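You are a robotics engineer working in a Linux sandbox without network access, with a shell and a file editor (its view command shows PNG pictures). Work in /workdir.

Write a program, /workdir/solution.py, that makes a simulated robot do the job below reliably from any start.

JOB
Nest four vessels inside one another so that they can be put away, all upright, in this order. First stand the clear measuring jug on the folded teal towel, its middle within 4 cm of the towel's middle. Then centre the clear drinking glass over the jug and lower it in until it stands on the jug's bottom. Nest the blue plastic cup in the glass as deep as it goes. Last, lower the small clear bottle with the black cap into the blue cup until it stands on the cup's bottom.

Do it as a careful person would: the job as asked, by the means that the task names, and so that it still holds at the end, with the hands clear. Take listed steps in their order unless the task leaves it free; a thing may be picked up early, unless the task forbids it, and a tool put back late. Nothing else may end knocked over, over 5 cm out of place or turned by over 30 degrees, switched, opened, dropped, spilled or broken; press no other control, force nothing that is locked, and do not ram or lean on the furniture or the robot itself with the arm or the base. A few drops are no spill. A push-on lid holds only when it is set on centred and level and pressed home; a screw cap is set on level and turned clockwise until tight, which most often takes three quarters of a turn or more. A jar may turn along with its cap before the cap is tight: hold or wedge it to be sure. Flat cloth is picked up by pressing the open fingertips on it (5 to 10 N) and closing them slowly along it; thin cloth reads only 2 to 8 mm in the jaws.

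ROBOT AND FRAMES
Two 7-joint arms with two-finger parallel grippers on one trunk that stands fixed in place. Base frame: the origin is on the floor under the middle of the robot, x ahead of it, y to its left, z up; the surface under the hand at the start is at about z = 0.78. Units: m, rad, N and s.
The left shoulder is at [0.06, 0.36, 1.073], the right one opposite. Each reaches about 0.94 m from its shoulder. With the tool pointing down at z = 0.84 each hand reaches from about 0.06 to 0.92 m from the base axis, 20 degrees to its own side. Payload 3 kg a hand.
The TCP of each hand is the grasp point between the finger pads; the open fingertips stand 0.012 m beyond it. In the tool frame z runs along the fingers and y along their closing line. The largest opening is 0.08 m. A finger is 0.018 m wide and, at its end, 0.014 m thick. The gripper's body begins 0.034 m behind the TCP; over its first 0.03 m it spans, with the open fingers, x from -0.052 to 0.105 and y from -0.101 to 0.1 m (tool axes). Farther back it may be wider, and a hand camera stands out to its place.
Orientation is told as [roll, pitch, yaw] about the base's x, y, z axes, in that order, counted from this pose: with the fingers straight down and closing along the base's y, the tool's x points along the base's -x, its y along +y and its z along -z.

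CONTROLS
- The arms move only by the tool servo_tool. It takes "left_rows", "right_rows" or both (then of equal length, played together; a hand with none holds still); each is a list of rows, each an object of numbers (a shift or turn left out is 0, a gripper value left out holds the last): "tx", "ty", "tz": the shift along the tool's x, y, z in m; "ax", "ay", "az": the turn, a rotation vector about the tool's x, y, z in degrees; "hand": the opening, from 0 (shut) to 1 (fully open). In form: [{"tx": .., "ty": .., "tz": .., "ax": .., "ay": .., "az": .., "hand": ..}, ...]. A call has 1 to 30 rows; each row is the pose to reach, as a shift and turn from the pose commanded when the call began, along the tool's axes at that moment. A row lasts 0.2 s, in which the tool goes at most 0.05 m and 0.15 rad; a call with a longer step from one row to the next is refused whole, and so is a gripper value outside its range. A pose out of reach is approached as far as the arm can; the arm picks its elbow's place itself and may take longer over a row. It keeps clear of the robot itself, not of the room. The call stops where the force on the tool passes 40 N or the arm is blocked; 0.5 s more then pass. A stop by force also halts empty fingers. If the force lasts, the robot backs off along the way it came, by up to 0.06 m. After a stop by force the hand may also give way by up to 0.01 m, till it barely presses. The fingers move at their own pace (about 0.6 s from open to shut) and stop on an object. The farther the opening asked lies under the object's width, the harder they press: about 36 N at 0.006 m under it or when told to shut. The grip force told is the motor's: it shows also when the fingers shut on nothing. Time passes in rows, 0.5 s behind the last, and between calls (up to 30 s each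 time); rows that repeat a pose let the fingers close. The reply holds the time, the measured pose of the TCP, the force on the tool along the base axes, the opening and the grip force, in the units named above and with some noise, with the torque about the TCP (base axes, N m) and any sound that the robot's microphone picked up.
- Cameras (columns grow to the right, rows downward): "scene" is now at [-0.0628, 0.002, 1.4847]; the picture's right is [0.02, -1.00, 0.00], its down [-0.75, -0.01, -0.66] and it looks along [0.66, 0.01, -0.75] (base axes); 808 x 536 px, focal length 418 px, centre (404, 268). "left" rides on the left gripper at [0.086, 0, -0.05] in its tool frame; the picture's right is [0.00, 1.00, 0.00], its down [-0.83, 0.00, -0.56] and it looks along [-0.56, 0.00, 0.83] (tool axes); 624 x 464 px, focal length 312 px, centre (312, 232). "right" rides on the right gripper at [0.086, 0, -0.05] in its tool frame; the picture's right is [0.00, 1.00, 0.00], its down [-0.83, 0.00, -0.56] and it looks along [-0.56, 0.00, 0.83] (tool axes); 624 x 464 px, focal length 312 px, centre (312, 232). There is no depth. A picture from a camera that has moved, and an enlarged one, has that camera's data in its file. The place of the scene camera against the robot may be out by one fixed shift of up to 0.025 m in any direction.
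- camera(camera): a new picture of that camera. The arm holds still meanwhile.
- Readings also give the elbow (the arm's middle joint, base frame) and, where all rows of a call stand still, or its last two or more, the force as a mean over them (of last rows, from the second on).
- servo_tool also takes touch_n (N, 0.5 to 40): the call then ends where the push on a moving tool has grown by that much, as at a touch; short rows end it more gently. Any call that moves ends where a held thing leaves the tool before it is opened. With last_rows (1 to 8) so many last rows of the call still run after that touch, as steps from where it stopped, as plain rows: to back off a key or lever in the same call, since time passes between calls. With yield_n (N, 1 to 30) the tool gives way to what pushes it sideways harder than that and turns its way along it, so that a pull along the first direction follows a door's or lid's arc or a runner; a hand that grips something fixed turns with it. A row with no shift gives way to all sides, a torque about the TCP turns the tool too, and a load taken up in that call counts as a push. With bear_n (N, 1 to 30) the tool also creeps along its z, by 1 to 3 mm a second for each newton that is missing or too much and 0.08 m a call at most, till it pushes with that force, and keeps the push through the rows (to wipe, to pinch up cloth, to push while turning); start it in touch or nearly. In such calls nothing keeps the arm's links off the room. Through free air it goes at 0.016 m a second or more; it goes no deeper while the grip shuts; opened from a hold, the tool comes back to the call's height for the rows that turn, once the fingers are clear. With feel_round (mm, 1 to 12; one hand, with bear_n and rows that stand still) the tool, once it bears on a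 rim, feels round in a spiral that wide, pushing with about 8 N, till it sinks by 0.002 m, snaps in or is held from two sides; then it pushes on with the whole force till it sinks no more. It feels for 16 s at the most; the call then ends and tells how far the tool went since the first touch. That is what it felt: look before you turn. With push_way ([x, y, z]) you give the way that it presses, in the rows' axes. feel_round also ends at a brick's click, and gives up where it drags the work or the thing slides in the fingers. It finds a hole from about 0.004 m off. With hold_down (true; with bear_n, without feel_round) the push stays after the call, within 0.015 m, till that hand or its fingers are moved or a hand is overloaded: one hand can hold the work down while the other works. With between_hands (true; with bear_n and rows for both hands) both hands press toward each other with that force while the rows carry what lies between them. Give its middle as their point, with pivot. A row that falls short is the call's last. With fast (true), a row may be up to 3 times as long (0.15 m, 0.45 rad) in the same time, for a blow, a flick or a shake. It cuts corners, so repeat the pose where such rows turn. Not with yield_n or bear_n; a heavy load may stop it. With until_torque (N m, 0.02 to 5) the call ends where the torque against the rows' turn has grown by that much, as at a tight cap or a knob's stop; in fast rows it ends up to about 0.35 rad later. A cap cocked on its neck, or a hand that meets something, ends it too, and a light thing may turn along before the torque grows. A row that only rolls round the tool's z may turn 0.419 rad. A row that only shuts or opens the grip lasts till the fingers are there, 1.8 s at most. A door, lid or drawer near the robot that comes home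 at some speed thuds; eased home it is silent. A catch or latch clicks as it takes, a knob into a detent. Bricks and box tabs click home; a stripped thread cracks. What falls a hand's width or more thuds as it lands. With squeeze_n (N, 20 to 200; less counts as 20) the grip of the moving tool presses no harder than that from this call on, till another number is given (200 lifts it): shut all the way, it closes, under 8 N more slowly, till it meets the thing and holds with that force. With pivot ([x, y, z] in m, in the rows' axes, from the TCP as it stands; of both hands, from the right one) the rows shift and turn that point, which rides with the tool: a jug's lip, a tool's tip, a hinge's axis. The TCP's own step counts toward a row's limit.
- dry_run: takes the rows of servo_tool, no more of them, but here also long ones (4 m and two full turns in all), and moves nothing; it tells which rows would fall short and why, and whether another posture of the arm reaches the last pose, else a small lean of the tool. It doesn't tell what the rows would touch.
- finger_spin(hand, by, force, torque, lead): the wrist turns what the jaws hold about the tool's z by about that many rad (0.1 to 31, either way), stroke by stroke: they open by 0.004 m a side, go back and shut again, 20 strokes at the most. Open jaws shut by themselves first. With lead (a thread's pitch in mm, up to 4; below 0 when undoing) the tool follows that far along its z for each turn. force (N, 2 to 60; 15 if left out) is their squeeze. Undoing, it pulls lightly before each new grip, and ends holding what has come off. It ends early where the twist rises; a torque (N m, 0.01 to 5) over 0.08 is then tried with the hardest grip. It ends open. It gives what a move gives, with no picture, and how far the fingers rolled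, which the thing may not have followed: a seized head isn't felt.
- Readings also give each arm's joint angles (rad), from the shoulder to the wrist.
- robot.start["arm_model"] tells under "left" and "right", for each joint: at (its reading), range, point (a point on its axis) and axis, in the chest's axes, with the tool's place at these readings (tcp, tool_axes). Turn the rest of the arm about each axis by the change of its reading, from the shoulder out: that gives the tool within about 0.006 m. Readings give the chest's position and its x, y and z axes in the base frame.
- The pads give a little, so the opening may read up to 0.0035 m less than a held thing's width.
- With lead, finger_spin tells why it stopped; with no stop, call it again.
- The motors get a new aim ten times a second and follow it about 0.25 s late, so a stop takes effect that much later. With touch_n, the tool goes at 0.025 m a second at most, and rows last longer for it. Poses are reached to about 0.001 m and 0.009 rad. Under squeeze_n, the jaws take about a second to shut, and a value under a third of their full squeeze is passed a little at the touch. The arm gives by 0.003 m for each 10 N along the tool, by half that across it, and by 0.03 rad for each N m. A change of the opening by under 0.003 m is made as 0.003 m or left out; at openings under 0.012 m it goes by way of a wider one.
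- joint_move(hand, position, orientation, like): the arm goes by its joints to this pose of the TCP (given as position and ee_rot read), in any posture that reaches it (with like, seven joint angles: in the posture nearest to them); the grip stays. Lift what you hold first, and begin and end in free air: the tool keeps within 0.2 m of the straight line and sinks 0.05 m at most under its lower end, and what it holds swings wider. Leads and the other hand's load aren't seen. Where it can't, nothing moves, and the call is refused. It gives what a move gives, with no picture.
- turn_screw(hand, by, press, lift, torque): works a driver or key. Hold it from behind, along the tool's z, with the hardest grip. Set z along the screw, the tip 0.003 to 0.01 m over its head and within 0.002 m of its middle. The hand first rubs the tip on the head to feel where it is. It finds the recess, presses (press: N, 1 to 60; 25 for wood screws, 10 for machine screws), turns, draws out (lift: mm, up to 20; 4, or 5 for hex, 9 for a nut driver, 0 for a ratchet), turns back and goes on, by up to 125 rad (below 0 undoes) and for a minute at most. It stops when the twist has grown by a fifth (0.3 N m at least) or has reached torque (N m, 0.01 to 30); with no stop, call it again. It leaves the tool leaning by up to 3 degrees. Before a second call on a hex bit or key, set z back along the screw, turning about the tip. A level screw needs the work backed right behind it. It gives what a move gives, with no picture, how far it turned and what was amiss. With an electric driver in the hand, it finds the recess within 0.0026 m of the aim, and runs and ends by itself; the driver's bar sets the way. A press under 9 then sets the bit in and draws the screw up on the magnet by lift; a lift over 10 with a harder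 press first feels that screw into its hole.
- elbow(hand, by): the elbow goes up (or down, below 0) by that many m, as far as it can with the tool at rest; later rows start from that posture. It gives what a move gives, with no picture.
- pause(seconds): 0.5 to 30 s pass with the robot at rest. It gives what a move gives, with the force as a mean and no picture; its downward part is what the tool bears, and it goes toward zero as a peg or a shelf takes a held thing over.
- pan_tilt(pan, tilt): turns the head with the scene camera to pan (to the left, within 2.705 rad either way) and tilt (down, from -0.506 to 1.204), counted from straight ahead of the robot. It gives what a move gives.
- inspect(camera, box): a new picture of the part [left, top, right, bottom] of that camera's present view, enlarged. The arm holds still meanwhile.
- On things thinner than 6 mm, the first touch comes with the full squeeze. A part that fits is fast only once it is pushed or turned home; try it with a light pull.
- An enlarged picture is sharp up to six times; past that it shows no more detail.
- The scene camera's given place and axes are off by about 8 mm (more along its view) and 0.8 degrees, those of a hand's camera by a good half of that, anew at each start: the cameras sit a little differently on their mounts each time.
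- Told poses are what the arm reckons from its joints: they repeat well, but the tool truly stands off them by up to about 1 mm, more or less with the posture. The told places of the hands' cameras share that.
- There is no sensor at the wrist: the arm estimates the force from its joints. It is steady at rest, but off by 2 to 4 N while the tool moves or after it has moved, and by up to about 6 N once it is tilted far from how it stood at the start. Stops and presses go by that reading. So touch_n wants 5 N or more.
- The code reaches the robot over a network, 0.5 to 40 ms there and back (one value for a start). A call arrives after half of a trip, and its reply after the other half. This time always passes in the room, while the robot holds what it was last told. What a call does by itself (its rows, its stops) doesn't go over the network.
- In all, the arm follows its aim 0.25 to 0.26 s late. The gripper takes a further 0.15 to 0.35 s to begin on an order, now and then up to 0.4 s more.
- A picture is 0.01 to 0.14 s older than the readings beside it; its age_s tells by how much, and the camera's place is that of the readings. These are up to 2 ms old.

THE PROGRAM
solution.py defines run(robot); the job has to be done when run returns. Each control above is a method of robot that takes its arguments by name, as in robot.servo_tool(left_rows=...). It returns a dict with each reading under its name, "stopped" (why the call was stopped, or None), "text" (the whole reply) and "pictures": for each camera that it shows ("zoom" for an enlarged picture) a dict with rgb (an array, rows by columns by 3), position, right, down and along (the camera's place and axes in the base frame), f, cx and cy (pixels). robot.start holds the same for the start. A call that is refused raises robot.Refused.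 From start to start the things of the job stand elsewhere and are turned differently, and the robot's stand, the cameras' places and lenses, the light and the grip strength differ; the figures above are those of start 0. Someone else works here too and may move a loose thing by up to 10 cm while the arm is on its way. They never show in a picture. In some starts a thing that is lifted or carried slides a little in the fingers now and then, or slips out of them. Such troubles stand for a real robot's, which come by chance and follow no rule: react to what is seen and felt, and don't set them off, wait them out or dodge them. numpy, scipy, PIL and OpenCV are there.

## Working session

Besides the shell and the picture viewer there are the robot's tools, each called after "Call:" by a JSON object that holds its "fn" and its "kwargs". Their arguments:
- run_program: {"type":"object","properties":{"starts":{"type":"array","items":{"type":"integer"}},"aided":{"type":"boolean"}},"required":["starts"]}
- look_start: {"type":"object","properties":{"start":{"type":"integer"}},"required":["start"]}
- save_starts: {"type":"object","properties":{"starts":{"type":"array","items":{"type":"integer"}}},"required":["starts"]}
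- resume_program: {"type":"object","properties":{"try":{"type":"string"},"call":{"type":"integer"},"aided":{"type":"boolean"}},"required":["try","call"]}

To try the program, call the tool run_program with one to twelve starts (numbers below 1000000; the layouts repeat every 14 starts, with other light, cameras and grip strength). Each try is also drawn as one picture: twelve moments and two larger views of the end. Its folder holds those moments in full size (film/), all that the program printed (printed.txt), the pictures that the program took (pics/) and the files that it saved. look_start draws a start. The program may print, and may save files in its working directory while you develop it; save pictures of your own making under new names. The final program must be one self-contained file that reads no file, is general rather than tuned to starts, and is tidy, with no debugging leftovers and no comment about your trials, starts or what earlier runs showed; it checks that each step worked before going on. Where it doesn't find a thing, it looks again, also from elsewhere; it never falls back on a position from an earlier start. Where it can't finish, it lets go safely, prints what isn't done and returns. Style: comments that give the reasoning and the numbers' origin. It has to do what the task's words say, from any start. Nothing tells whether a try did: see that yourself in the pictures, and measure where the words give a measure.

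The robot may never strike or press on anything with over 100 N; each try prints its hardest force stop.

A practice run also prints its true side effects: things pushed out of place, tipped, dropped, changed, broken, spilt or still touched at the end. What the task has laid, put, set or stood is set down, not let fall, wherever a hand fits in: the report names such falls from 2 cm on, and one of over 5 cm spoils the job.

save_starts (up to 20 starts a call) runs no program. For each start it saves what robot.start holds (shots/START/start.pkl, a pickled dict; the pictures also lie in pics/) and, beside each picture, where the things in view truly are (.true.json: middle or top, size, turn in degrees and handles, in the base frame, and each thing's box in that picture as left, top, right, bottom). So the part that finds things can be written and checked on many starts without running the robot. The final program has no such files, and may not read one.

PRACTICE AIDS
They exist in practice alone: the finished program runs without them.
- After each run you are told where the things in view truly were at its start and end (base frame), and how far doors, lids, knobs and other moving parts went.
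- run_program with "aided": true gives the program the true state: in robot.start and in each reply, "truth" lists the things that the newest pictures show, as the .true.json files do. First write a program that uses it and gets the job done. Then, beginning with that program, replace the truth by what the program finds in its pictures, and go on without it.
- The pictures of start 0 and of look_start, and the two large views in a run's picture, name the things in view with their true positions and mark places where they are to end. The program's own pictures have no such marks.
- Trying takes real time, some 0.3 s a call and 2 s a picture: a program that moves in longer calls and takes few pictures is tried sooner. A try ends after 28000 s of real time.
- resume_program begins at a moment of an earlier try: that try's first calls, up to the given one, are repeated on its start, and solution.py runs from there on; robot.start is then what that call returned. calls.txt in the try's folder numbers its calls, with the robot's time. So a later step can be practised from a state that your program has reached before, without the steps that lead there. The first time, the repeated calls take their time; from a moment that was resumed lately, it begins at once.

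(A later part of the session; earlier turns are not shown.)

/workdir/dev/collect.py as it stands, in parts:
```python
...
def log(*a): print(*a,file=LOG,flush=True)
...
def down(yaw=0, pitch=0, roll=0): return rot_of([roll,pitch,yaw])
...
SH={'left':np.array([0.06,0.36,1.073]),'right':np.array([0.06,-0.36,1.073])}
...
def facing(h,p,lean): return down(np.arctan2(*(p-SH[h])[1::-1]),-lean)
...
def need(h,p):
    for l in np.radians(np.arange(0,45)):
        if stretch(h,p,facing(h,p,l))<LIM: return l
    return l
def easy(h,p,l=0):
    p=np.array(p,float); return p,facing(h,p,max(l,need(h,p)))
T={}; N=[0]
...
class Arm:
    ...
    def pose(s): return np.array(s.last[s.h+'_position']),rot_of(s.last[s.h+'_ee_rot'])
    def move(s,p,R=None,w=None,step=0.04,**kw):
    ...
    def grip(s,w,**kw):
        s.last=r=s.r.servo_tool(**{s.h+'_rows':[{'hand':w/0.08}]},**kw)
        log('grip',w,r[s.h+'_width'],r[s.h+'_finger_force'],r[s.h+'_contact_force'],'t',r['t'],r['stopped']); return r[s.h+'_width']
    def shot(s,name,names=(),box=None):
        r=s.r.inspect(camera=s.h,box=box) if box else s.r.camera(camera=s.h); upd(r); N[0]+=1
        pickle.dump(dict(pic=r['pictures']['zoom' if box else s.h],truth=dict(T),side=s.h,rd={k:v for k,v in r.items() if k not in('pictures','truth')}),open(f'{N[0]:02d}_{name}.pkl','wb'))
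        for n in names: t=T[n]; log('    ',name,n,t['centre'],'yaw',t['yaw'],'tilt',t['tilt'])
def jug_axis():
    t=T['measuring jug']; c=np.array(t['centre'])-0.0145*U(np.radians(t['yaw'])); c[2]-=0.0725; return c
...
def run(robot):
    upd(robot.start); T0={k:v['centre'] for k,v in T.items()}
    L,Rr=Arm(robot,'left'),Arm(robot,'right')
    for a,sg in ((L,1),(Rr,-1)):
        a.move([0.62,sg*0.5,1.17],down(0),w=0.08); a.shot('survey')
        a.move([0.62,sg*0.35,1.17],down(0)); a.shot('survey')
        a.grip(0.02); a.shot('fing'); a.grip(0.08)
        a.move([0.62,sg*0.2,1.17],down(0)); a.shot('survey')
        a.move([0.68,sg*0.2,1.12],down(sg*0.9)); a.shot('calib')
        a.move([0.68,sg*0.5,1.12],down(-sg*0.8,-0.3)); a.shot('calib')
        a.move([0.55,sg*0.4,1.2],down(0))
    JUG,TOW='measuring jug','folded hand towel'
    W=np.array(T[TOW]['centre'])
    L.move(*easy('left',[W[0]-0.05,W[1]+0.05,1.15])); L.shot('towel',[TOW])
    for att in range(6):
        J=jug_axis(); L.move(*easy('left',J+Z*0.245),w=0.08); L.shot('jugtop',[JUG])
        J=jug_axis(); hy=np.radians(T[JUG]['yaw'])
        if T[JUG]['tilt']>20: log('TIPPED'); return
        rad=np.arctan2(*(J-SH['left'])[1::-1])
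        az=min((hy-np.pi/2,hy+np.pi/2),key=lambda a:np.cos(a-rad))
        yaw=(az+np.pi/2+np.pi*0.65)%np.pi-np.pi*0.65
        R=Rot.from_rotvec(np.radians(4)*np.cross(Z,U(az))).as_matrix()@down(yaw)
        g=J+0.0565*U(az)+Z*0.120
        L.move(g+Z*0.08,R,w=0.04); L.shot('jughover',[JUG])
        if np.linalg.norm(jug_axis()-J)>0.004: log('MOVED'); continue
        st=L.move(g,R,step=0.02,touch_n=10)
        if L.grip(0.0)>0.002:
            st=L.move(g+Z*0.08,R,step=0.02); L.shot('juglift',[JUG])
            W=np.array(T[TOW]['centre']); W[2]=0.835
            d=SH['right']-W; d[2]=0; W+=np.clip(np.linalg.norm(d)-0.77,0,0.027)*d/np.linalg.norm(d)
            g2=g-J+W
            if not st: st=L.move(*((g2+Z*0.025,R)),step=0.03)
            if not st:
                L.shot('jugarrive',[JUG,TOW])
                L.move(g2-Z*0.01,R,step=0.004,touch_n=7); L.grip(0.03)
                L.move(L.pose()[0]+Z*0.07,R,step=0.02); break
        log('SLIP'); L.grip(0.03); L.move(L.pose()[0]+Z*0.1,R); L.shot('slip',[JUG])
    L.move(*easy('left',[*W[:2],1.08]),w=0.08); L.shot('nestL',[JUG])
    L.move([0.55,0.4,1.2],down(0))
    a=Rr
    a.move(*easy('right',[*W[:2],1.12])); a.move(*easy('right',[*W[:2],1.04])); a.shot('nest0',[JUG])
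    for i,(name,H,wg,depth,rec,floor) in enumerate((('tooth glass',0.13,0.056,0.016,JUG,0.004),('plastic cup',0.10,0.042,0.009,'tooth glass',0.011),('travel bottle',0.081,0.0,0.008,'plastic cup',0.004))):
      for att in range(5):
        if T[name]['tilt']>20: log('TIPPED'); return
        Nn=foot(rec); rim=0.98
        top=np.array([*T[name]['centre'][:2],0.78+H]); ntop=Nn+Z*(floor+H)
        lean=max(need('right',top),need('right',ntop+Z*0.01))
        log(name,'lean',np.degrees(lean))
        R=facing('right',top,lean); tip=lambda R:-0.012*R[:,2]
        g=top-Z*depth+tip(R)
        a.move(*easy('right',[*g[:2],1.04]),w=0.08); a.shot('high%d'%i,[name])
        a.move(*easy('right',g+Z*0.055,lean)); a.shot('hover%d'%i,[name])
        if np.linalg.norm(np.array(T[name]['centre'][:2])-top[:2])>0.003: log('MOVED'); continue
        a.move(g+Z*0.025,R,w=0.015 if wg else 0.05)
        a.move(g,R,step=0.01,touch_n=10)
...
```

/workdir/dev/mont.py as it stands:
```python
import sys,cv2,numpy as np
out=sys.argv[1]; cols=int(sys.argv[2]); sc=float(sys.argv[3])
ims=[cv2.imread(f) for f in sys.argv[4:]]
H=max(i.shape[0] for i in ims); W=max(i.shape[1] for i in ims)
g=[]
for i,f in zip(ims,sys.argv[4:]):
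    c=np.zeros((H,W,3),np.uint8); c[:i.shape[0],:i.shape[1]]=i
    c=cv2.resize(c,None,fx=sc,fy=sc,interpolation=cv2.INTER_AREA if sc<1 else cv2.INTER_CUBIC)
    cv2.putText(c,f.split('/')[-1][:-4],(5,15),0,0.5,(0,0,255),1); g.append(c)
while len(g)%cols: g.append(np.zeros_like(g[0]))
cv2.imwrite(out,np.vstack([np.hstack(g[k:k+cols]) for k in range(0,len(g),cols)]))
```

Call:
{"fn": "run_program", "kwargs": {"starts": [0,1,2,3,4,5,8], "aided": true}}

```text
start 0: the program ran to its end; ended at 50 s after 43 calls; force stops 0; side effects: jug tipped; picture: runs/007_start0/film.png
truly, at the start (base frame, m): measuring jug middle [0.685, 0.391, 0.852], turned -56.0 degrees; folded hand towel middle [0.658, 0.138, 0.807], turned -89.0 degrees; tooth glass middle [0.803, -0.355, 0.845], turned 21.0 degrees; plastic cup middle [0.677, -0.446, 0.83], turned 33.0 degrees; travel bottle middle [0.66, -0.35, 0.819], turned -180.0 degrees; travel bottle cap middle [0.66, -0.35, 0.854], turned 180.0 degrees
truly, at the end (base frame, m): measuring jug middle [0.591, 0.32, 0.837], turned -49.0 degrees; folded hand towel middle [0.658, 0.131, 0.807], turned -89.0 degrees; tooth glass middle [0.803, -0.355, 0.845], turned 21.0 degrees; plastic cup middle [0.677, -0.446, 0.83], turned 33.0 degrees; travel bottle middle [0.66, -0.35, 0.819], turned -180.0 degrees; travel bottle cap middle [0.66, -0.35, 0.854], turned 180.0 degrees; dryer switch middle [0.978, 0.377, 0.833], slid to 0.0 (shut 0.0, open 0.012); left top drawer middle [0.768, 0.479, 0.632], slid to 0.0 (shut 0.0, open 0.38)
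truly, parts that move: toothbrush button slides from 0 (shut) to 2 (open) mm: -0 at the start, -0 to -0 on the way, -0 at the end; dryer switch slides from 0 (shut) to 12 (open) mm: 0 at the start, 0 to 0 on the way, 0 at the end; monday lid turns from 0 (shut) to 115 (open) degrees: -0 at the start, -0 to -0 on the way, -0 at the end; tuesday lid turns from 0 (shut) to 115 (open) degrees: -0 at the start, -0 to -0 on the way, -0 at the end; wednesday lid turns from 0 (shut) to 115 (open) degrees: -0 at the start, -0 to -0 on the way, -0 at the end; thursday lid turns from 0 (shut) to 115 (open) degrees: -0 at the start, -0 to -0 on the way, -0 at the end; friday lid turns from 0 (shut) to 115 (open) degrees: -0 at the start, -0 to -0 on the way, -0 at the end; sunday lid turns from 0 (shut) to 115 (open) degrees: -0 at the start, -0 to -0 on the way, -0 at the end

start 1: the program ran to its end; ended at 163 s after 125 calls; force stops 0; side effects: none; picture: runs/007_start1/film.png
truly, at the start (base frame, m): measuring jug middle [0.755, 0.417, 0.852], turned -155.0 degrees; folded hand towel middle [0.769, 0.016, 0.807], turned -30.0 degrees; tooth glass middle [0.882, -0.259, 0.845], turned -38.0 degrees; plastic cup middle [0.758, -0.419, 0.83], turned 8.0 degrees; travel bottle middle [0.76, -0.3, 0.819], turned -180.0 degrees
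truly, at the end (base frame, m): measuring jug middle [0.732, -0.003, 0.908], turned -154.0 degrees; folded hand towel middle [0.769, 0.016, 0.807], turned -30.0 degrees; tooth glass middle [0.746, 0.004, 0.904], turned -19.0 degrees; plastic cup middle [0.746, 0.004, 0.9], turned 40.0 degrees; travel bottle middle [0.746, 0.005, 0.893], turned -177.0 degrees; travel bottle cap middle [0.746, 0.005, 0.928], turned -177.0 degrees; sponge middle [0.98, -0.08, 0.796]; monday lid middle [0.997, -0.21, 0.806], turned to -0.0 degrees (shut 0.0, open 115.0)
truly, parts that move: monday lid turns from 0 (shut) to 115 (open) degrees: -0 at the start, -0 to -0 on the way, -0 at the end; tuesday lid turns from 0 (shut) to 115 (open) degrees: -0 at the start, -0 to -0 on the way, -0 at the end; left top drawer slides from 0 (shut) to 380 (open) mm: 0 at the start, 0 to 0 on the way, 0 at the end; dryer switch slides from 0 (shut) to 12 (open) mm: 0 at the start, 0 to 0 on the way, 0 at the end; toothbrush button slides from 0 (shut) to 2 (open) mm: -0 at the start, -0 to -0 on the way, -0 at the end; wednesday lid turns from 0 (shut) to 115 (open) degrees: -0 at the start, -0 to -0 on the way, -0 at the end; thursday lid turns from 0 (shut) to 115 (open) degrees: -0 at the start, -0 to -0 on the way, -0 at the end; friday lid turns from 0 (shut) to 115 (open) degrees: -0 at the start, -0 to -0 on the way, -0 at the end

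start 2: the program ran to its end; ended at 160 s after 125 calls; force stops 0; side effects: none; picture: runs/007_start2/film.png
truly, at the start (base frame, m): measuring jug middle [0.685, 0.456, 0.852], turned 107.0 degrees; folded hand towel middle [0.718, 0.049, 0.807], turned -124.0 degrees; tooth glass middle [0.645, -0.205, 0.845], turned -37.0 degrees; plastic cup middle [0.859, -0.266, 0.83], turned 86.0 degrees; travel bottle middle [0.71, -0.35, 0.819], turned 180.0 degrees; travel bottle cap middle [0.71, -0.35, 0.854], turned 180.0 degrees
truly, at the end (base frame, m): measuring jug middle [0.71, 0.06, 0.908], turned 107.0 degrees; folded hand towel middle [0.719, 0.048, 0.807], turned -124.0 degrees; tooth glass middle [0.715, 0.05, 0.904], turned -16.0 degrees; plastic cup middle [0.715, 0.05, 0.9], turned 112.0 degrees; travel bottle middle [0.715, 0.049, 0.893], turned -153.0 degrees; travel bottle cap middle [0.715, 0.049, 0.928], turned -153.0 degrees; sponge middle [0.93, -0.13, 0.796]; electric toothbrush middle [1.028, 0.163, 0.795], turned -80.0 degrees
truly, parts that move: monday lid turns from 0 (shut) to 115 (open) degrees: -0 at the start, -0 to -0 on the way, -0 at the end; tuesday lid turns from 0 (shut) to 115 (open) degrees: -0 at the start, -0 to -0 on the way, -0 at the end; wednesday lid turns from 0 (shut) to 115 (open) degrees: -0 at the start, -0 to -0 on the way, -0 at the end; thursday lid turns from 0 (shut) to 115 (open) degrees: -0 at the start, -0 to -0 on the way, -0 at the end; sunday lid turns from 0 (shut) to 115 (open) degrees: -0 at the start, -0 to -0 on the way, -0 at the end; saturday lid turns from 0 (shut) to 115 (open) degrees: -0 at the start, -0 to -0 on the way, -0 at the end; friday lid turns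 from 0 (shut) to 115 (open) degrees: -0 at the start, -0 to -0 on the way, -0 at the end; dryer switch slides from 0 (shut) to 12 (open) mm: 0 at the start, 0 to 0 on the way, 0 at the end

start 3: the program ran to its end; ended at 169 s after 125 calls; force stops 0; side effects: none; picture: runs/007_start3/film.png
truly, at the start (base frame, m): measuring jug middle [0.778, 0.449, 0.852], turned -80.0 degrees; folded hand towel middle [0.701, 0.055, 0.807], turned 85.0 degrees; tooth glass middle [0.667, -0.258, 0.845], turned -9.0 degrees; plastic cup middle [0.802, -0.32, 0.83], turned -81.0 degrees; travel bottle middle [0.71, -0.4, 0.819], turned -180.0 degrees; travel bottle cap middle [0.71, -0.4, 0.854], turned 180.0 degrees
truly, at the end (base frame, m): measuring jug middle [0.703, 0.041, 0.908], turned -79.0 degrees; folded hand towel middle [0.702, 0.055, 0.807], turned 85.0 degrees; tooth glass middle [0.701, 0.056, 0.904], turned 13.0 degrees; plastic cup middle [0.701, 0.056, 0.9], turned -50.0 degrees; travel bottle middle [0.701, 0.055, 0.893], turned -145.0 degrees; travel bottle cap middle [0.701, 0.055, 0.928], turned -145.0 degrees; electric toothbrush middle [1.028, 0.114, 0.795], turned -80.0 degrees
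truly, parts that move: monday lid turns from 0 (shut) to 115 (open) degrees: -0 at the start, -0 to -0 on the way, -0 at the end; tuesday lid turns from 0 (shut) to 115 (open) degrees: -0 at the start, -0 to -0 on the way, -0 at the end; wednesday lid turns from 0 (shut) to 115 (open) degrees: -0 at the start, -0 to -0 on the way, -0 at the end; sunday lid turns from 0 (shut) to 115 (open) degrees: -0 at the start, -0 to -0 on the way, -0 at the end; saturday lid turns from 0 (shut) to 115 (open) degrees: -0 at the start, -0 to -0 on the way, -0 at the end; friday lid turns from 0 (shut) to 115 (open) degrees: -0 at the start, -0 to -0 on the way, -0 at the end; thursday lid turns from 0 (shut) to 115 (open) degrees: -0 at the start, -0 to -0 on the way, -0 at the end; dryer switch slides from 0 (shut) to 12 (open) mm: 0 at the start, 0 to 0 on the way, 0 at the end

start 4: the program ran to its end; ended at 46 s after 43 calls; force stops 0; side effects: jug tipped; picture: runs/007_start4/film.png
truly, at the start (base frame, m): measuring jug middle [0.732, 0.373, 0.852], turned 113.0 degrees; folded hand towel middle [0.692, 0.12, 0.807], turned -93.0 degrees; tooth glass middle [0.822, -0.208, 0.845], turned 97.0 degrees; plastic cup middle [0.794, -0.533, 0.83], turned -45.0 degrees; travel bottle middle [0.71, -0.35, 0.819], turned -180.0 degrees; travel bottle cap middle [0.71, -0.35, 0.854], turned 180.0 degrees
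truly, at the end (base frame, m): measuring jug middle [0.633, 0.371, 0.828], turned 105.0 degrees; folded hand towel middle [0.692, 0.12, 0.807], turned -93.0 degrees; tooth glass middle [0.822, -0.208, 0.845], turned 97.0 degrees; plastic cup middle [0.794, -0.533, 0.83], turned -45.0 degrees; travel bottle middle [0.71, -0.35, 0.819], turned -180.0 degrees; travel bottle cap middle [0.71, -0.35, 0.854], turned 180.0 degrees; dryer switch middle [1.028, 0.377, 0.833], slid to 0.0 (shut 0.0, open 0.012); left top drawer middle [0.818, 0.479, 0.632], slid to 0.0 (shut 0.0, open 0.38)
truly, parts that move: monday lid turns from 0 (shut) to 115 (open) degrees: -0 at the start, -0 to -0 on the way, -0 at the end; tuesday lid turns from 0 (shut) to 115 (open) degrees: -0 at the start, -0 to -0 on the way, -0 at the end; wednesday lid turns from 0 (shut) to 115 (open) degrees: -0 at the start, -0 to -0 on the way, -0 at the end; thursday lid turns from 0 (shut) to 115 (open) degrees: -0 at the start, -0 to -0 on the way, -0 at the end; sunday lid turns from 0 (shut) to 115 (open) degrees: -0 at the start, -0 to -0 on the way, -0 at the end; saturday lid turns from 0 (shut) to 115 (open) degrees: -0 at the start, -0 to -0 on the way, -0 at the end; friday lid turns from 0 (shut) to 115 (open) degrees: -0 at the start, -0 to -0 on the way, -0 at the end; dryer switch slides from 0 (shut) to 12 (open) mm: 0 at the start, 0 to 0 on the way, 0 at the end

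start 5: the program ran to its end; ended at 154 s after 125 calls; force stops 0; side effects: none; picture: runs/007_start5/film.png
truly, at the start (base frame, m): measuring jug middle [0.827, 0.288, 0.852], turned 170.0 degrees; folded hand towel middle [0.73, 0.004, 0.807], turned 175.0 degrees; tooth glass middle [0.804, -0.206, 0.845], turned 28.0 degrees; plastic cup middle [0.846, -0.404, 0.83], turned 179.0 degrees; travel bottle middle [0.71, -0.35, 0.819], turned -180.0 degrees; travel bottle cap middle [0.71, -0.35, 0.854], turned 180.0 degrees
truly, at the end (base frame, m): measuring jug middle [0.715, 0.006, 0.908], turned 170.0 degrees; folded hand towel middle [0.73, 0.004, 0.807], turned 175.0 degrees; tooth glass middle [0.724, 0.007, 0.904], turned 50.0 degrees; plastic cup middle [0.724, 0.007, 0.9], turned -139.0 degrees; travel bottle middle [0.725, 0.006, 0.893], turned -158.0 degrees; travel bottle cap middle [0.725, 0.006, 0.928], turned -158.0 degrees; sponge middle [0.93, -0.13, 0.796]
truly, parts that move: monday lid turns from 0 (shut) to 115 (open) degrees: -0 at the start, -0 to -0 on the way, -0 at the end; tuesday lid turns from 0 (shut) to 115 (open) degrees: -0 at the start, -0 to -0 on the way, -0 at the end; wednesday lid turns from 0 (shut) to 115 (open) degrees: -0 at the start, -0 to -0 on the way, -0 at the end; thursday lid turns from 0 (shut) to 115 (open) degrees: -0 at the start, -0 to -0 on the way, -0 at the end; sunday lid turns from 0 (shut) to 115 (open) degrees: -0 at the start, -0 to -0 on the way, -0 at the end; saturday lid turns from 0 (shut) to 115 (open) degrees: -0 at the start, -0 to -0 on the way, -0 at the end; friday lid turns from 0 (shut) to 115 (open) degrees: -0 at the start, -0 to -0 on the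 way, -0 at the end; dryer switch slides from 0 (shut) to 12 (open) mm: 0 at the start, 0 to 0 on the way, 0 at the end

start 8: the program ran to its end; ended at 165 s after 125 calls; force stops 0; side effects: none; picture: runs/007_start8/film.png
truly, at the start (base frame, m): measuring jug middle [0.771, 0.322, 0.852], turned 136.0 degrees; folded hand towel middle [0.803, 0.041, 0.807], turned 5.0 degrees; tooth glass middle [0.774, -0.195, 0.845], turned -109.0 degrees; plastic cup middle [0.87, -0.465, 0.83], turned 92.0 degrees; travel bottle middle [0.76, -0.35, 0.819], turned -180.0 degrees; travel bottle cap middle [0.76, -0.35, 0.854], turned 180.0 degrees
truly, at the end (base frame, m): measuring jug middle [0.769, 0.037, 0.908], turned 135.0 degrees; folded hand towel middle [0.803, 0.041, 0.807], turned 5.0 degrees; tooth glass middle [0.781, 0.027, 0.904], turned -95.0 degrees; plastic cup middle [0.781, 0.027, 0.9], turned 121.0 degrees; travel bottle middle [0.782, 0.027, 0.893], turned -153.0 degrees; travel bottle cap middle [0.782, 0.027, 0.928], turned -153.0 degrees; sponge middle [0.98, -0.13, 0.796]; electric toothbrush middle [1.078, 0.164, 0.795], turned -80.0 degrees
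truly, parts that move: sunday lid turns from 0 (shut) to 115 (open) degrees: -0 at the start, -0 to -0 on the way, -0 at the end; dryer switch slides from 0 (shut) to 12 (open) mm: 0 at the start, 0 to 0 on the way, 0 at the end; left top drawer slides from 0 (shut) to 380 (open) mm: 0 at the start, 0 to 0 on the way, 0 at the end; toothbrush button slides from 0 (shut) to 2 (open) mm: -0 at the start, -0 to -0 on the way, -0 at the end; monday lid turns from 0 (shut) to 115 (open) degrees: -0 at the start, -0 to -0 on the way, -0 at the end; tuesday lid turns from 0 (shut) to 115 (open) degrees: -0 at the start, -0 to -0 on the way, -0 at the end; wednesday lid turns from 0 (shut) to 115 (open) degrees: -0 at the start, -0 to -0 on the way, -0 at the end; thursday lid turns from 0 (shut) to 115 (open) degrees: -0 at the start, -0 to -0 on the way, -0 at the end
```

```bash
cd /workdir; for d in runs/007*; do echo $d; grep -E "FALL|SLIP|MOVED|SHORT|TIPPED|END|lean|left the tool|limit" $d/log.txt | cut -c1-200; done
```

```text
runs/007_start0
left to [0.6301 0.3714 0.9795] err [-0.3 -0.1  0. ] F [-0.6, 1.3, -0.5] w 0.0 t 45.3 stopped in row 4 (left hand): the held thing left the tool; the commanded pose is now the 
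SLIP
TIPPED
runs/007_start1
tooth glass lean 9.0
FALL tooth glass -0.001 tip [0.7449 0.0037 0.9538]
plastic cup lean 0.0
FALL plastic cup 0.003 tip [0.7462 0.0043 0.9423]
travel bottle lean 0.0
FALL travel bottle 0.012 tip [0.7467 0.0055 0.9392]
END
runs/007_start2
tooth glass lean 0.0
FALL tooth glass -0.001 tip [0.7143 0.0464 0.9534]
plastic cup lean 2.0
FALL plastic cup 0.002 tip [0.7127 0.0497 0.9426]
travel bottle lean 0.0
FALL travel bottle 0.012 tip [0.7166 0.0483 0.9385]
END
runs/007_start3
tooth glass lean 0.0
FALL tooth glass 0.001 tip [0.7011 0.055  0.9529]
plastic cup lean 0.0
FALL plastic cup 0.001 tip [0.7016 0.0552 0.9426]
travel bottle lean 0.0
FALL travel bottle 0.012 tip [0.7017 0.0548 0.9392]
END
runs/007_start4
left to [0.6857 0.3376 0.9795] err [-0.3 -0.6  0.5] F [-0.1, -0.4, 1.0] w 0.0 t 41.4 stopped in row 4 (left hand): the held thing left the tool; the commanded pose is now the 
SLIP
TIPPED
runs/007_start5
tooth glass lean 0.0
FALL tooth glass 0.001 tip [0.7295 0.0036 0.954 ]
plastic cup lean 0.0
FALL plastic cup 0.001 tip [0.7281 0.0042 0.9429]
travel bottle lean 0.0
FALL travel bottle 0.011 tip [0.7251 0.0051 0.9379]
END
runs/007_start8
tooth glass lean 7.0
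FALL tooth glass -0.001 tip [0.7802 0.0266 0.9531]
plastic cup lean 7.0
FALL plastic cup 0.004 tip [0.7798 0.0264 0.9454]
travel bottle lean 7.0
FALL travel bottle 0.014 tip [0.781  0.027  0.9408]
END
```

```bash
cd /workdir; for d in runs/007_start0 runs/007_start4; do tail -12 $d/log.txt | cut -c1-170; done; grep -h "^grip 0.0 " runs/007*/log.txt; python3 dev/mont.py dev/a.png 3 0.8 $(ls runs/007_start0/pics/*_left.png | tail -3) $(ls runs/007_start4/pics/*_left.png | tail -3)
```

```text
     jughover measuring jug [0.685, 0.391, 0.852] yaw -56.0 tilt 0
left to [0.6301 0.3714 0.8995] err [ 0.3 -0.  -0.2] F [-1.3, 0.2, -1.0] w 0.04 t 42.5 
grip 0.0 0.0044 36.0 [-0.6, 0.0, -1.3] t 43.6 None
left to [0.6301 0.3714 0.9795] err [-0.3 -0.1  0. ] F [-0.6, 1.3, -0.5] w 0.0 t 45.3 stopped in row 4 (left hand): the held thing left the tool; the commanded pose is now
     juglift measuring jug [0.592, 0.327, 0.848] yaw -32.0 tilt 80
SLIP
grip 0.03 0.0299 0.1 [-0.6, 1.3, -0.5] t 46.7 None
left to [0.6299 0.3713 1.0795] err [-0.2  0.4 -0. ] F [0.0, 1.7, -1.0] w 0.0299 t 47.8 
     slip measuring jug [0.592, 0.32, 0.837] yaw -49.0 tilt 86
left to [0.5825 0.3309 1.0095] err [ 0.2 -0.7  0. ] F [-0.4, 3.5, 0.9] w 0.0799 t 49.8 
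     jugtop measuring jug [0.591, 0.32, 0.837] yaw -49.0 tilt 86
TIPPED
     jughover measuring jug [0.732, 0.373, 0.852] yaw 113.0 tilt 0
left to [0.6857 0.3376 0.8995] err [ 0.2 -0.6  0.2] F [-1.2, 1.1, 2.1] w 0.04 t 38.7 
grip 0.0 0.0047 22.0 [-1.3, 1.5, 2.3] t 39.8 None
left to [0.6857 0.3376 0.9795] err [-0.3 -0.6  0.5] F [-0.1, -0.4, 1.0] w 0.0 t 41.4 stopped in row 4 (left hand): the held thing left the tool; the commanded pose is now
     juglift measuring jug [0.626, 0.369, 0.835] yaw 103.0 tilt 87
SLIP
grip 0.03 0.0299 0.1 [-0.2, -0.3, 0.8] t 42.5 None
left to [0.6854 0.337  1.0801] err [-0.5  0.8 -0.1] F [-1.7, 1.2, -3.1] w 0.0299 t 43.6 
     slip measuring jug [0.633, 0.371, 0.828] yaw 105.0 tilt 86
left to [0.6368 0.357  1.0005] err [ 0.2 -1.1 -0.2] F [-0.4, -0.4, 1.7] w 0.0799 t 46.0 
     jugtop measuring jug [0.633, 0.371, 0.828] yaw 105.0 tilt 86
TIPPED
grip 0.0 0.0044 36.0 [-0.6, 0.0, -1.3] t 43.6 None
grip 0.0 0.0046 32.2 [-0.6, -0.1, 0.6] t 44.7 None
grip 0.0 0.0319 31.9 [-1.5, 0.1, -0.6] t 141.3 None
grip 0.0 0.0046 23.1 [-0.1, 0.0, 1.9] t 42.5 None
grip 0.0 0.0319 22.8 [2.3, 2.1, 1.5] t 137.2 None
grip 0.0 0.0046 20.9 [-0.5, 0.0, 1.0] t 47.1 None
grip 0.0 0.0319 21.4 [-2.8, 0.7, 0.4] t 146.0 None
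grip 0.0 0.0047 22.0 [-1.3, 1.5, 2.3] t 39.8 None
grip 0.0 0.0046 23.2 [3.5, 1.9, 2.1] t 40.0 None
grip 0.0 0.0319 23.3 [1.2, 0.5, -1.1] t 132.8 None
grip 0.0 0.0045 32.9 [-1.8, -1.1, 2.2] t 43.8 None
grip 0.0 0.0318 32.8 [-0.6, -0.1, -0.7] t 141.4 None
```

View /workdir/dev/a.png

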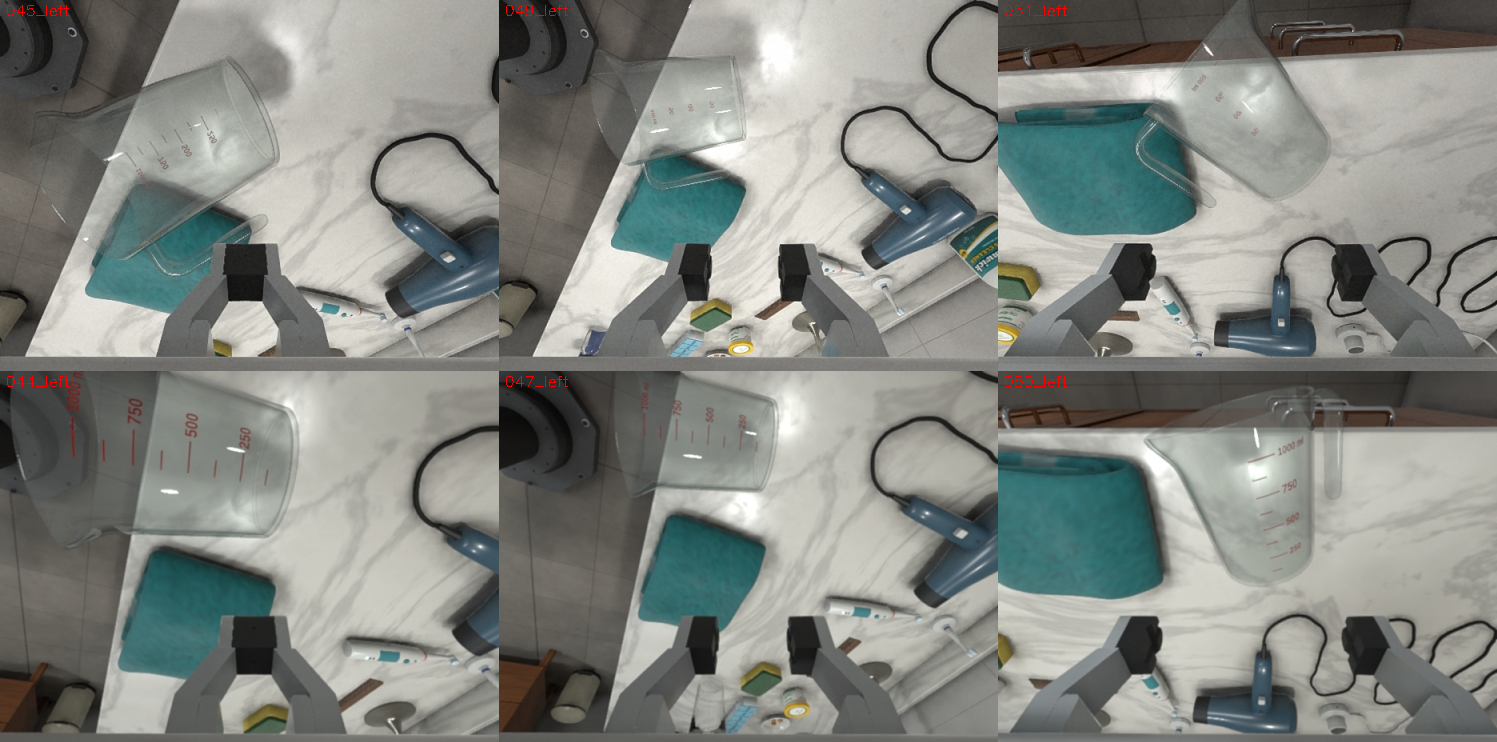

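```bash
cd /workdir; python3 - <<'EOF'
s=open('dev/collect.py').read()
a=s.index("        rad=np.arctan2(*(J-SH['left'])"); b=s.index("        log('SLIP'); L.grip(0.03)")
s=s[:a]+'''        W=np.array(T[TOW]['centre']); W[2]=0.835
        d=SH['right']-W; d[2]=0; W+=np.clip(np.linalg.norm(d)-0.77,0,0.027)*d/np.linalg.norm(d)
        lean=max(need('left',J+Z*0.12),need('left',W+Z*0.14)); log('jug lean',np.degrees(lean))
        R=facing('left',J,lean); off=Z*(0.145-0.043)-0.012*R[:,2]; g=J+off
        L.move(*easy('left',g+Z*0.08,lean),w=0.08); L.shot('jughover',[JUG])
        if np.linalg.norm(jug_axis()-J)>0.004: log('MOVED'); continue
        L.move(g+Z*0.055,R,w=0.02)
        st=L.move(g,R,step=0.02,touch_n=8)
        if att==0: L.grip(0.05); L.grip(0.056); L.grip(0.062)
        if L.grip(0.08)<0.075:
            L.shot('jugheld',[JUG])
            st=L.move(g+Z*0.08,R,step=0.02); L.shot('juglift',[JUG])
            R2=facing('left',W,lean); g2=W+R2@R.T@off
            if not st: st=L.move(*((g2+Z*0.025,R2)),step=0.03)
            if not st:
                L.shot('jugarrive',[JUG,TOW])
                L.move(g2-Z*0.01,R2,step=0.004,touch_n=7); L.grip(0.03)
                L.move(*easy('left',L.pose()[0]+Z*0.07,lean),step=0.02); break
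'''+s[b:]
s=s.replace("""        a.move([0.68,sg*0.2,1.12],down(sg*0.9)); a.shot('calib')""","""        a.move([0.68,sg*0.2,1.12],down(sg*0.9)); a.shot('calib')""")
open('dev/collect.py','w').write(s)
EOF
cp dev/collect.py solution.py
```

```text
(no output)
```

Call:
{"fn": "run_program", "kwargs": {"starts": [0,4,7,10,13], "aided": true}}

```text
start 0: the program ran to its end; ended at 171 s after 130 calls; force stops 0; side effects: none; picture: runs/008_start0/film.png
truly, at the start (base frame, m): measuring jug middle [0.685, 0.391, 0.852], turned -56.0 degrees; folded hand towel middle [0.658, 0.138, 0.807], turned -89.0 degrees; tooth glass middle [0.803, -0.355, 0.845], turned 21.0 degrees; plastic cup middle [0.677, -0.446, 0.83], turned 33.0 degrees; travel bottle middle [0.66, -0.35, 0.819], turned -180.0 degrees; travel bottle cap middle [0.66, -0.35, 0.854], turned 180.0 degrees
truly, at the end (base frame, m): measuring jug middle [0.653, 0.118, 0.908], turned -81.0 degrees; folded hand towel middle [0.659, 0.138, 0.807], turned -89.0 degrees; tooth glass middle [0.651, 0.133, 0.904], turned 62.0 degrees; plastic cup middle [0.651, 0.133, 0.9], turned 82.0 degrees; travel bottle middle [0.65, 0.134, 0.893], turned -140.0 degrees; travel bottle cap middle [0.65, 0.134, 0.928], turned -140.0 degrees; electric toothbrush middle [0.978, 0.164, 0.795], turned -80.0 degrees
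truly, parts that move: toothbrush button slides from 0 (shut) to 2 (open) mm: -0 at the start, -0 to -0 on the way, -0 at the end; dryer switch slides from 0 (shut) to 12 (open) mm: 0 at the start, 0 to 0 on the way, 0 at the end; monday lid turns from 0 (shut) to 115 (open) degrees: -0 at the start, -0 to -0 on the way, -0 at the end; tuesday lid turns from 0 (shut) to 115 (open) degrees: -0 at the start, -0 to -0 on the way, -0 at the end; wednesday lid turns from 0 (shut) to 115 (open) degrees: -0 at the start, -0 to -0 on the way, -0 at the end; thursday lid turns from 0 (shut) to 115 (open) degrees: -0 at the start, -0 to -0 on the way, -0 at the end; friday lid turns from 0 (shut) to 115 (open) degrees: -0 at the start, -0 to -0 on the way, -0 at the end; sunday lid turns from 0 (shut) to 115 (open) degrees: -0 at the start, -0 to -0 on the way, -0 at the end

start 4: the program ran to its end; ended at 172 s after 130 calls; force stops 0; side effects: none; picture: runs/008_start4/film.png
truly, at the start (base frame, m): measuring jug middle [0.732, 0.373, 0.852], turned 113.0 degrees; folded hand towel middle [0.692, 0.12, 0.807], turned -93.0 degrees; tooth glass middle [0.822, -0.208, 0.845], turned 97.0 degrees; plastic cup middle [0.794, -0.533, 0.83], turned -45.0 degrees; travel bottle middle [0.71, -0.35, 0.819], turned -180.0 degrees; travel bottle cap middle [0.71, -0.35, 0.854], turned 180.0 degrees
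truly, at the end (base frame, m): measuring jug middle [0.673, 0.119, 0.908], turned 90.0 degrees; folded hand towel middle [0.692, 0.12, 0.807], turned -93.0 degrees; tooth glass middle [0.674, 0.106, 0.904], turned 122.0 degrees; plastic cup middle [0.674, 0.106, 0.9], turned 8.0 degrees; travel bottle middle [0.675, 0.107, 0.893], turned -149.0 degrees; travel bottle cap middle [0.675, 0.107, 0.928], turned -149.0 degrees
truly, parts that move: monday lid turns from 0 (shut) to 115 (open) degrees: -0 at the start, -0 to -0 on the way, -0 at the end; tuesday lid turns from 0 (shut) to 115 (open) degrees: -0 at the start, -0 to -0 on the way, -0 at the end; wednesday lid turns from 0 (shut) to 115 (open) degrees: -0 at the start, -0 to -0 on the way, -0 at the end; thursday lid turns from 0 (shut) to 115 (open) degrees: -0 at the start, -0 to -0 on the way, -0 at the end; friday lid turns from 0 (shut) to 115 (open) degrees: -0 at the start, -0 to -0 on the way, -0 at the end; sunday lid turns from 0 (shut) to 115 (open) degrees: -0 at the start, -0 to -0 on the way, -0 at the end; saturday lid turns from 0 (shut) to 115 (open) degrees: -0 at the start, -0 to -0 on the way, -0 at the end; dryer switch slides from 0 (shut) to 12 (open) mm: 0 at the start, 0 to 0 on the way, 0 at the end

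start 7: the program ran to its end; ended at 164 s after 131 calls; force stops 0; side effects: none; picture: runs/008_start7/film.png
truly, at the start (base frame, m): measuring jug middle [0.661, 0.305, 0.852], turned 92.0 degrees; folded hand towel middle [0.721, -0.003, 0.807], turned -101.0 degrees; tooth glass middle [0.819, -0.23, 0.845], turned 79.0 degrees; plastic cup middle [0.693, -0.223, 0.83], turned -129.0 degrees; travel bottle middle [0.71, -0.4, 0.819], turned -180.0 degrees; travel bottle cap middle [0.71, -0.4, 0.854], turned 180.0 degrees
truly, at the end (base frame, m): measuring jug middle [0.723, 0.011, 0.908], turned 85.0 degrees; folded hand towel middle [0.721, -0.003, 0.807], turned -100.0 degrees; tooth glass middle [0.722, -0.003, 0.904], turned 98.0 degrees; plastic cup middle [0.722, -0.003, 0.9], turned -112.0 degrees; travel bottle middle [0.722, -0.002, 0.893], turned -147.0 degrees; travel bottle cap middle [0.722, -0.002, 0.928], turned -147.0 degrees; sponge middle [0.93, -0.18, 0.796]; electric toothbrush middle [1.028, 0.114, 0.795], turned -80.0 degrees
truly, parts that move: monday lid turns from 0 (shut) to 115 (open) degrees: -0 at the start, -0 to -0 on the way, -0 at the end; tuesday lid turns from 0 (shut) to 115 (open) degrees: -0 at the start, -0 to -0 on the way, -0 at the end; wednesday lid turns from 0 (shut) to 115 (open) degrees: -0 at the start, -0 to -0 on the way, -0 at the end; sunday lid turns from 0 (shut) to 115 (open) degrees: -0 at the start, -0 to -0 on the way, -0 at the end; saturday lid turns from 0 (shut) to 115 (open) degrees: -0 at the start, -0 to -0 on the way, -0 at the end; friday lid turns from 0 (shut) to 115 (open) degrees: -0 at the start, -0 to -0 on the way, -0 at the end; thursday lid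 turns from 0 (shut) to 115 (open) degrees: -0 at the start, -0 to -0 on the way, -0 at the end; dryer switch slides from 0 (shut) to 12 (open) mm: 0 at the start, 0 to 0 on the way, 0 at the end

start 10: the program ran to its end; ended at 163 s after 130 calls; force stops 0; side effects: none; picture: runs/008_start10/film.png
truly, at the start (base frame, m): measuring jug middle [0.668, 0.31, 0.852], turned -42.0 degrees; folded hand towel middle [0.794, 0.028, 0.807], turned 179.0 degrees; tooth glass middle [0.794, -0.238, 0.845], turned -34.0 degrees; plastic cup middle [0.639, -0.315, 0.83], turned -16.0 degrees; travel bottle middle [0.71, -0.4, 0.819], turned -180.0 degrees
truly, at the end (base frame, m): measuring jug middle [0.776, 0.002, 0.908], turned -64.0 degrees; folded hand towel middle [0.794, 0.028, 0.807], turned 179.0 degrees; tooth glass middle [0.77, 0.015, 0.904], turned -16.0 degrees; plastic cup middle [0.77, 0.015, 0.9], turned 8.0 degrees; travel bottle middle [0.769, 0.013, 0.893], turned -144.0 degrees; travel bottle cap middle [0.769, 0.013, 0.928], turned -144.0 degrees; candle stump middle [1.15, -0.118, 1.108], turned -180.0 degrees; sponge middle [0.93, -0.18, 0.796]; electric toothbrush middle [1.028, 0.114, 0.795], turned -80.0 degrees; toothbrush button middle [1.052, 0.118, 0.81], slid to -0.0 (shut 0.0, open 0.002)
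truly, parts that move: monday lid turns from 0 (shut) to 115 (open) degrees: -0 at the start, -0 to -0 on the way, -0 at the end; tuesday lid turns from 0 (shut) to 115 (open) degrees: -0 at the start, -0 to -0 on the way, -0 at the end; wednesday lid turns from 0 (shut) to 115 (open) degrees: -0 at the start, -0 to -0 on the way, -0 at the end; sunday lid turns from 0 (shut) to 115 (open) degrees: -0 at the start, -0 to -0 on the way, -0 at the end; saturday lid turns from 0 (shut) to 115 (open) degrees: -0 at the start, -0 to -0 on the way, -0 at the end; friday lid turns from 0 (shut) to 115 (open) degrees: -0 at the start, -0 to -0 on the way, -0 at the end; thursday lid turns from 0 (shut) to 115 (open) degrees: -0 at the start, -0 to -0 on the way, -0 at the end; dryer switch slides from 0 (shut) to 12 (open) mm: 0 at the start, 0 to 0 on the way, 0 at the end

start 13: the program ran to its end; ended at 168 s after 130 calls; force stops 0; side effects: none; picture: runs/008_start13/film.png
truly, at the start (base frame, m): measuring jug middle [0.784, 0.219, 0.852], turned -91.0 degrees; folded hand towel middle [0.769, -0.036, 0.807], turned -85.0 degrees; tooth glass middle [0.696, -0.283, 0.845], turned -79.0 degrees; plastic cup middle [0.83, -0.342, 0.83], turned 29.0 degrees; travel bottle middle [0.71, -0.4, 0.819], turned -180.0 degrees; travel bottle cap middle [0.71, -0.4, 0.854], turned 180.0 degrees
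truly, at the end (base frame, m): measuring jug middle [0.754, -0.054, 0.908], turned -110.0 degrees; folded hand towel middle [0.769, -0.036, 0.807], turned -85.0 degrees; tooth glass middle [0.763, -0.041, 0.904], turned -55.0 degrees; plastic cup middle [0.763, -0.041, 0.9], turned 66.0 degrees; travel bottle middle [0.763, -0.041, 0.893], turned -152.0 degrees; travel bottle cap middle [0.763, -0.041, 0.928], turned -152.0 degrees; sponge middle [0.93, -0.18, 0.796]; electric toothbrush middle [1.028, 0.114, 0.795], turned -80.0 degrees; monday lid middle [0.947, -0.31, 0.806], turned to -0.0 degrees (shut 0.0, open 115.0); toothbrush button middle [1.052, 0.118, 0.81], slid to -0.0 (shut 0.0, open 0.002)
truly, parts that move: monday lid turns from 0 (shut) to 115 (open) degrees: -0 at the start, -0 to -0 on the way, -0 at the end; tuesday lid turns from 0 (shut) to 115 (open) degrees: -0 at the start, -0 to -0 on the way, -0 at the end; wednesday lid turns from 0 (shut) to 115 (open) degrees: -0 at the start, -0 to -0 on the way, -0 at the end; sunday lid turns from 0 (shut) to 115 (open) degrees: -0 at the start, -0 to -0 on the way, -0 at the end; saturday lid turns from 0 (shut) to 115 (open) degrees: -0 at the start, -0 to -0 on the way, -0 at the end; friday lid turns from 0 (shut) to 115 (open) degrees: -0 at the start, -0 to -0 on the way, -0 at the end; thursday lid turns from 0 (shut) to 115 (open) degrees: -0 at the start, -0 to -0 on the way, -0 at the end; left top drawer slides from 0 (shut) to 380 (open) mm: 0 at the start, 0 to 0 on the way, 0 at the end
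```

```bash
cd /workdir; for d in runs/008*; do echo $d; grep -E "FALL|SLIP|MOVED|SHORT|TIPPED|END|left the tool|limit" $d/log.txt | cut -c1-200; done; grep -A22 "jug lean" runs/008_start0/log.txt | cut -c1-170
```

```text
runs/008_start0
FALL tooth glass -0.001 tip [0.6514 0.133  0.9525]
FALL plastic cup 0.001 tip [0.6514 0.1329 0.9429]
FALL travel bottle 0.012 tip [0.6515 0.1337 0.9383]
END
runs/008_start10
FALL tooth glass -0.001 tip [0.7691 0.0152 0.9535]
FALL plastic cup 0.004 tip [0.7697 0.0152 0.9446]
FALL travel bottle 0.013 tip [0.7696 0.0147 0.9398]
END
runs/008_start13
FALL tooth glass -0.001 tip [ 0.7593 -0.0402  0.9524]
FALL plastic cup 0.002 tip [ 0.7589 -0.0401  0.9424]
FALL travel bottle 0.01 tip [ 0.7639 -0.0405  0.9372]
END
runs/008_start4
FALL tooth glass 0.001 tip [0.6727 0.1052 0.9534]
FALL plastic cup 0.002 tip [0.6727 0.1063 0.9431]
FALL travel bottle 0.012 tip [0.6733 0.1068 0.9393]
END
runs/008_start7
MOVED
FALL tooth glass -0.001 tip [ 0.722  -0.003   0.9532]
FALL plastic cup 0.002 tip [ 0.7225 -0.0026  0.9424]
FALL travel bottle 0.012 tip [ 0.7224 -0.0027  0.9386]
END
jug lean 0.0
left to [0.6769 0.403  0.9735] err [-0.1  0.7  0.6] F [-2.3, -0.1, 0.8] w 0.0801 t 34.7 
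     jughover measuring jug [0.685, 0.391, 0.852] yaw -56.0 tilt 0
left to [0.6769 0.403  0.9485] err [ 0.  -0.2 -0.6] F [-2.0, 1.7, -0.2] w 0.0196 t 36.3 
left to [0.6769 0.403  0.8935] err [ 0.4 -0.2  0.5] F [-1.5, 1.4, 0.9] w 0.0196 t 39.0 
grip 0.05 0.0495 0.1 [-1.4, 1.4, 0.9] t 40.1 None
grip 0.056 0.0557 0.1 [-1.4, 1.4, 0.9] t 41.0 None
grip 0.062 0.0596 0.0 [-1.3, 1.4, 0.9] t 42.0 None
grip 0.08 0.0596 0.1 [-1.4, 1.3, 1.0] t 47.5 None
     jugheld measuring jug [0.685, 0.391, 0.853] yaw -56.0 tilt 0
left to [0.6769 0.403  0.9735] err [-0.2  0.1 -0.1] F [-2.1, -0.1, -3.7] w 0.0596 t 48.9 
     juglift measuring jug [0.684, 0.391, 0.932] yaw -56.0 tilt 0
left to [0.6517 0.1327 0.974 ] err [-1.3 -0.7 -1.9] F [-0.8, 0.9, -3.6] w 0.0596 t 51.5 
     jugarrive measuring jug [0.653, 0.118, 0.93] yaw -81.0 tilt 1
     jugarrive folded hand towel [0.658, 0.138, 0.807] yaw -89.0 tilt 0
left to [0.6517 0.1327 0.939 ] err [ 0.8 -0.2 10.2] F [-0.4, 1.6, -2.8] w 0.0596 t 53.9 stopped in row 9 (left hand): the force on the tool changed by as much as was aske
grip 0.03 0.0297 0.1 [0.1, 1.2, -2.1] t 55.5 None
left to [0.6512 0.1326 1.0191] err [ 0.4  0.5 -0.1] F [-1.5, 2.3, -2.4] w 0.0297 t 56.8 
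left to [0.6517 0.1327 1.08  ] err [-0.3 -0.3 -0.3] F [-1.2, 3.3, -1.3] w 0.0801 t 58.3 
     nestL measuring jug [0.653, 0.118, 0.908] yaw -81.0 tilt 0
left to [0.55 0.4  1.2 ] err [0.6 0.3 0.5] F [-1.0, 0.1, 0.4] w 0.0801 t 60.4 
right to [0.6517 0.1327 1.12  ] err [-1.8  1.5  1.1] F [0.3, 3.1, 1.2] w 0.0801 t 63.9 
right to [0.6517 0.1327 1.04  ] err [-0.6 -0.6  0. ] F [0.5, 2.2, 2.2] w 0.0801 t 65.0 
```

```bash
cd /workdir; grep -B3 -A1 MOVED runs/008_start7/log.txt | cut -c1-150; ls runs/008_start7/*.pkl | xargs -n1 basename | tr '\n' ' '; cat > dev/pk.py <<'EOF'
import pickle,glob,cv2,numpy as np,sys
def load(f): return pickle.load(open(f,'rb'))
def sheet(ims,cols,out,sc=1):
    ims=[cv2.resize(i,None,fx=sc,fy=sc,interpolation=cv2.INTER_AREA if sc<1 else cv2.INTER_CUBIC) for i in ims]
    while len(ims)%cols: ims.append(np.zeros_like(ims[0]))
    cv2.imwrite(out,np.vstack([np.hstack(ims[k:k+cols]) for k in range(0,len(ims),cols)]))
def lab(f,im=None):
    im=(load(f)['pic']['rgb'] if im is None else im)[:,:,::-1].copy(); cv2.putText(im,f[5:-4].replace('start',''),(5,15),0,0.5,(0,0,255),1); return im
if __name__=='__main__': sheet([lab(f) for f in sys.argv[4:]],int(sys.argv[2]),sys.argv[1],float(sys.argv[3]))
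EOF
python3 dev/pk.py dev/a.png 3 1 runs/008_start4/0[1-4]*survey.pkl runs/008_start4/{07,08,10}_*.pkl runs/008_start4/*_{towel,jugtop,jughover}.pkl
```

```text
jug lean 0.0
left to [0.6615 0.2905 0.9735] err [-0.2  0.1  0.1] F [0.9, -1.8, -0.6] w 0.0799 t 34.7 
     jughover measuring jug [0.665, 0.27, 0.853] yaw 94.0 tilt 0
MOVED
left to [0.666  0.2555 1.0255] err [-0.   0.3  0.2] F [0.9, -1.0, -0.9] w 0.0799 t 35.6 
01_survey.pkl 02_survey.pkl 03_fing.pkl 04_survey.pkl 05_calib.pkl 06_calib.pkl 07_survey.pkl 08_survey.pkl 09_fing.pkl 10_survey.pkl 11_calib.pkl 12_calib.pkl 13_towel.pkl 14_jugtop.pkl 15_jughover.pkl 16_jugtop.pkl 17_jughover.pkl 18_jugheld.pkl 19_juglift.pkl 20_jugarrive.pkl 21_nestL.pkl 22_nest0.pkl 23_high0.pkl 24_hover0.pkl 25_held0.pkl 26_arrive0.pkl 27_deep0.pkl 28_down0.pkl 29_nest1.pkl 30_nesthigh1.pkl 31_high1.pkl 32_hover1.pkl 33_held1.pkl 34_arrive1.pkl 35_deep1.pkl 36_down1.pkl 37_nest2.pkl 38_nesthigh2.pkl 39_high2.pkl 40_hover2.pkl 41_held2.pkl 42_arrive2.pkl 43_deep2.pkl 44_down2.pkl 45_nest3.pkl 46_nesthigh3.pkl 
```

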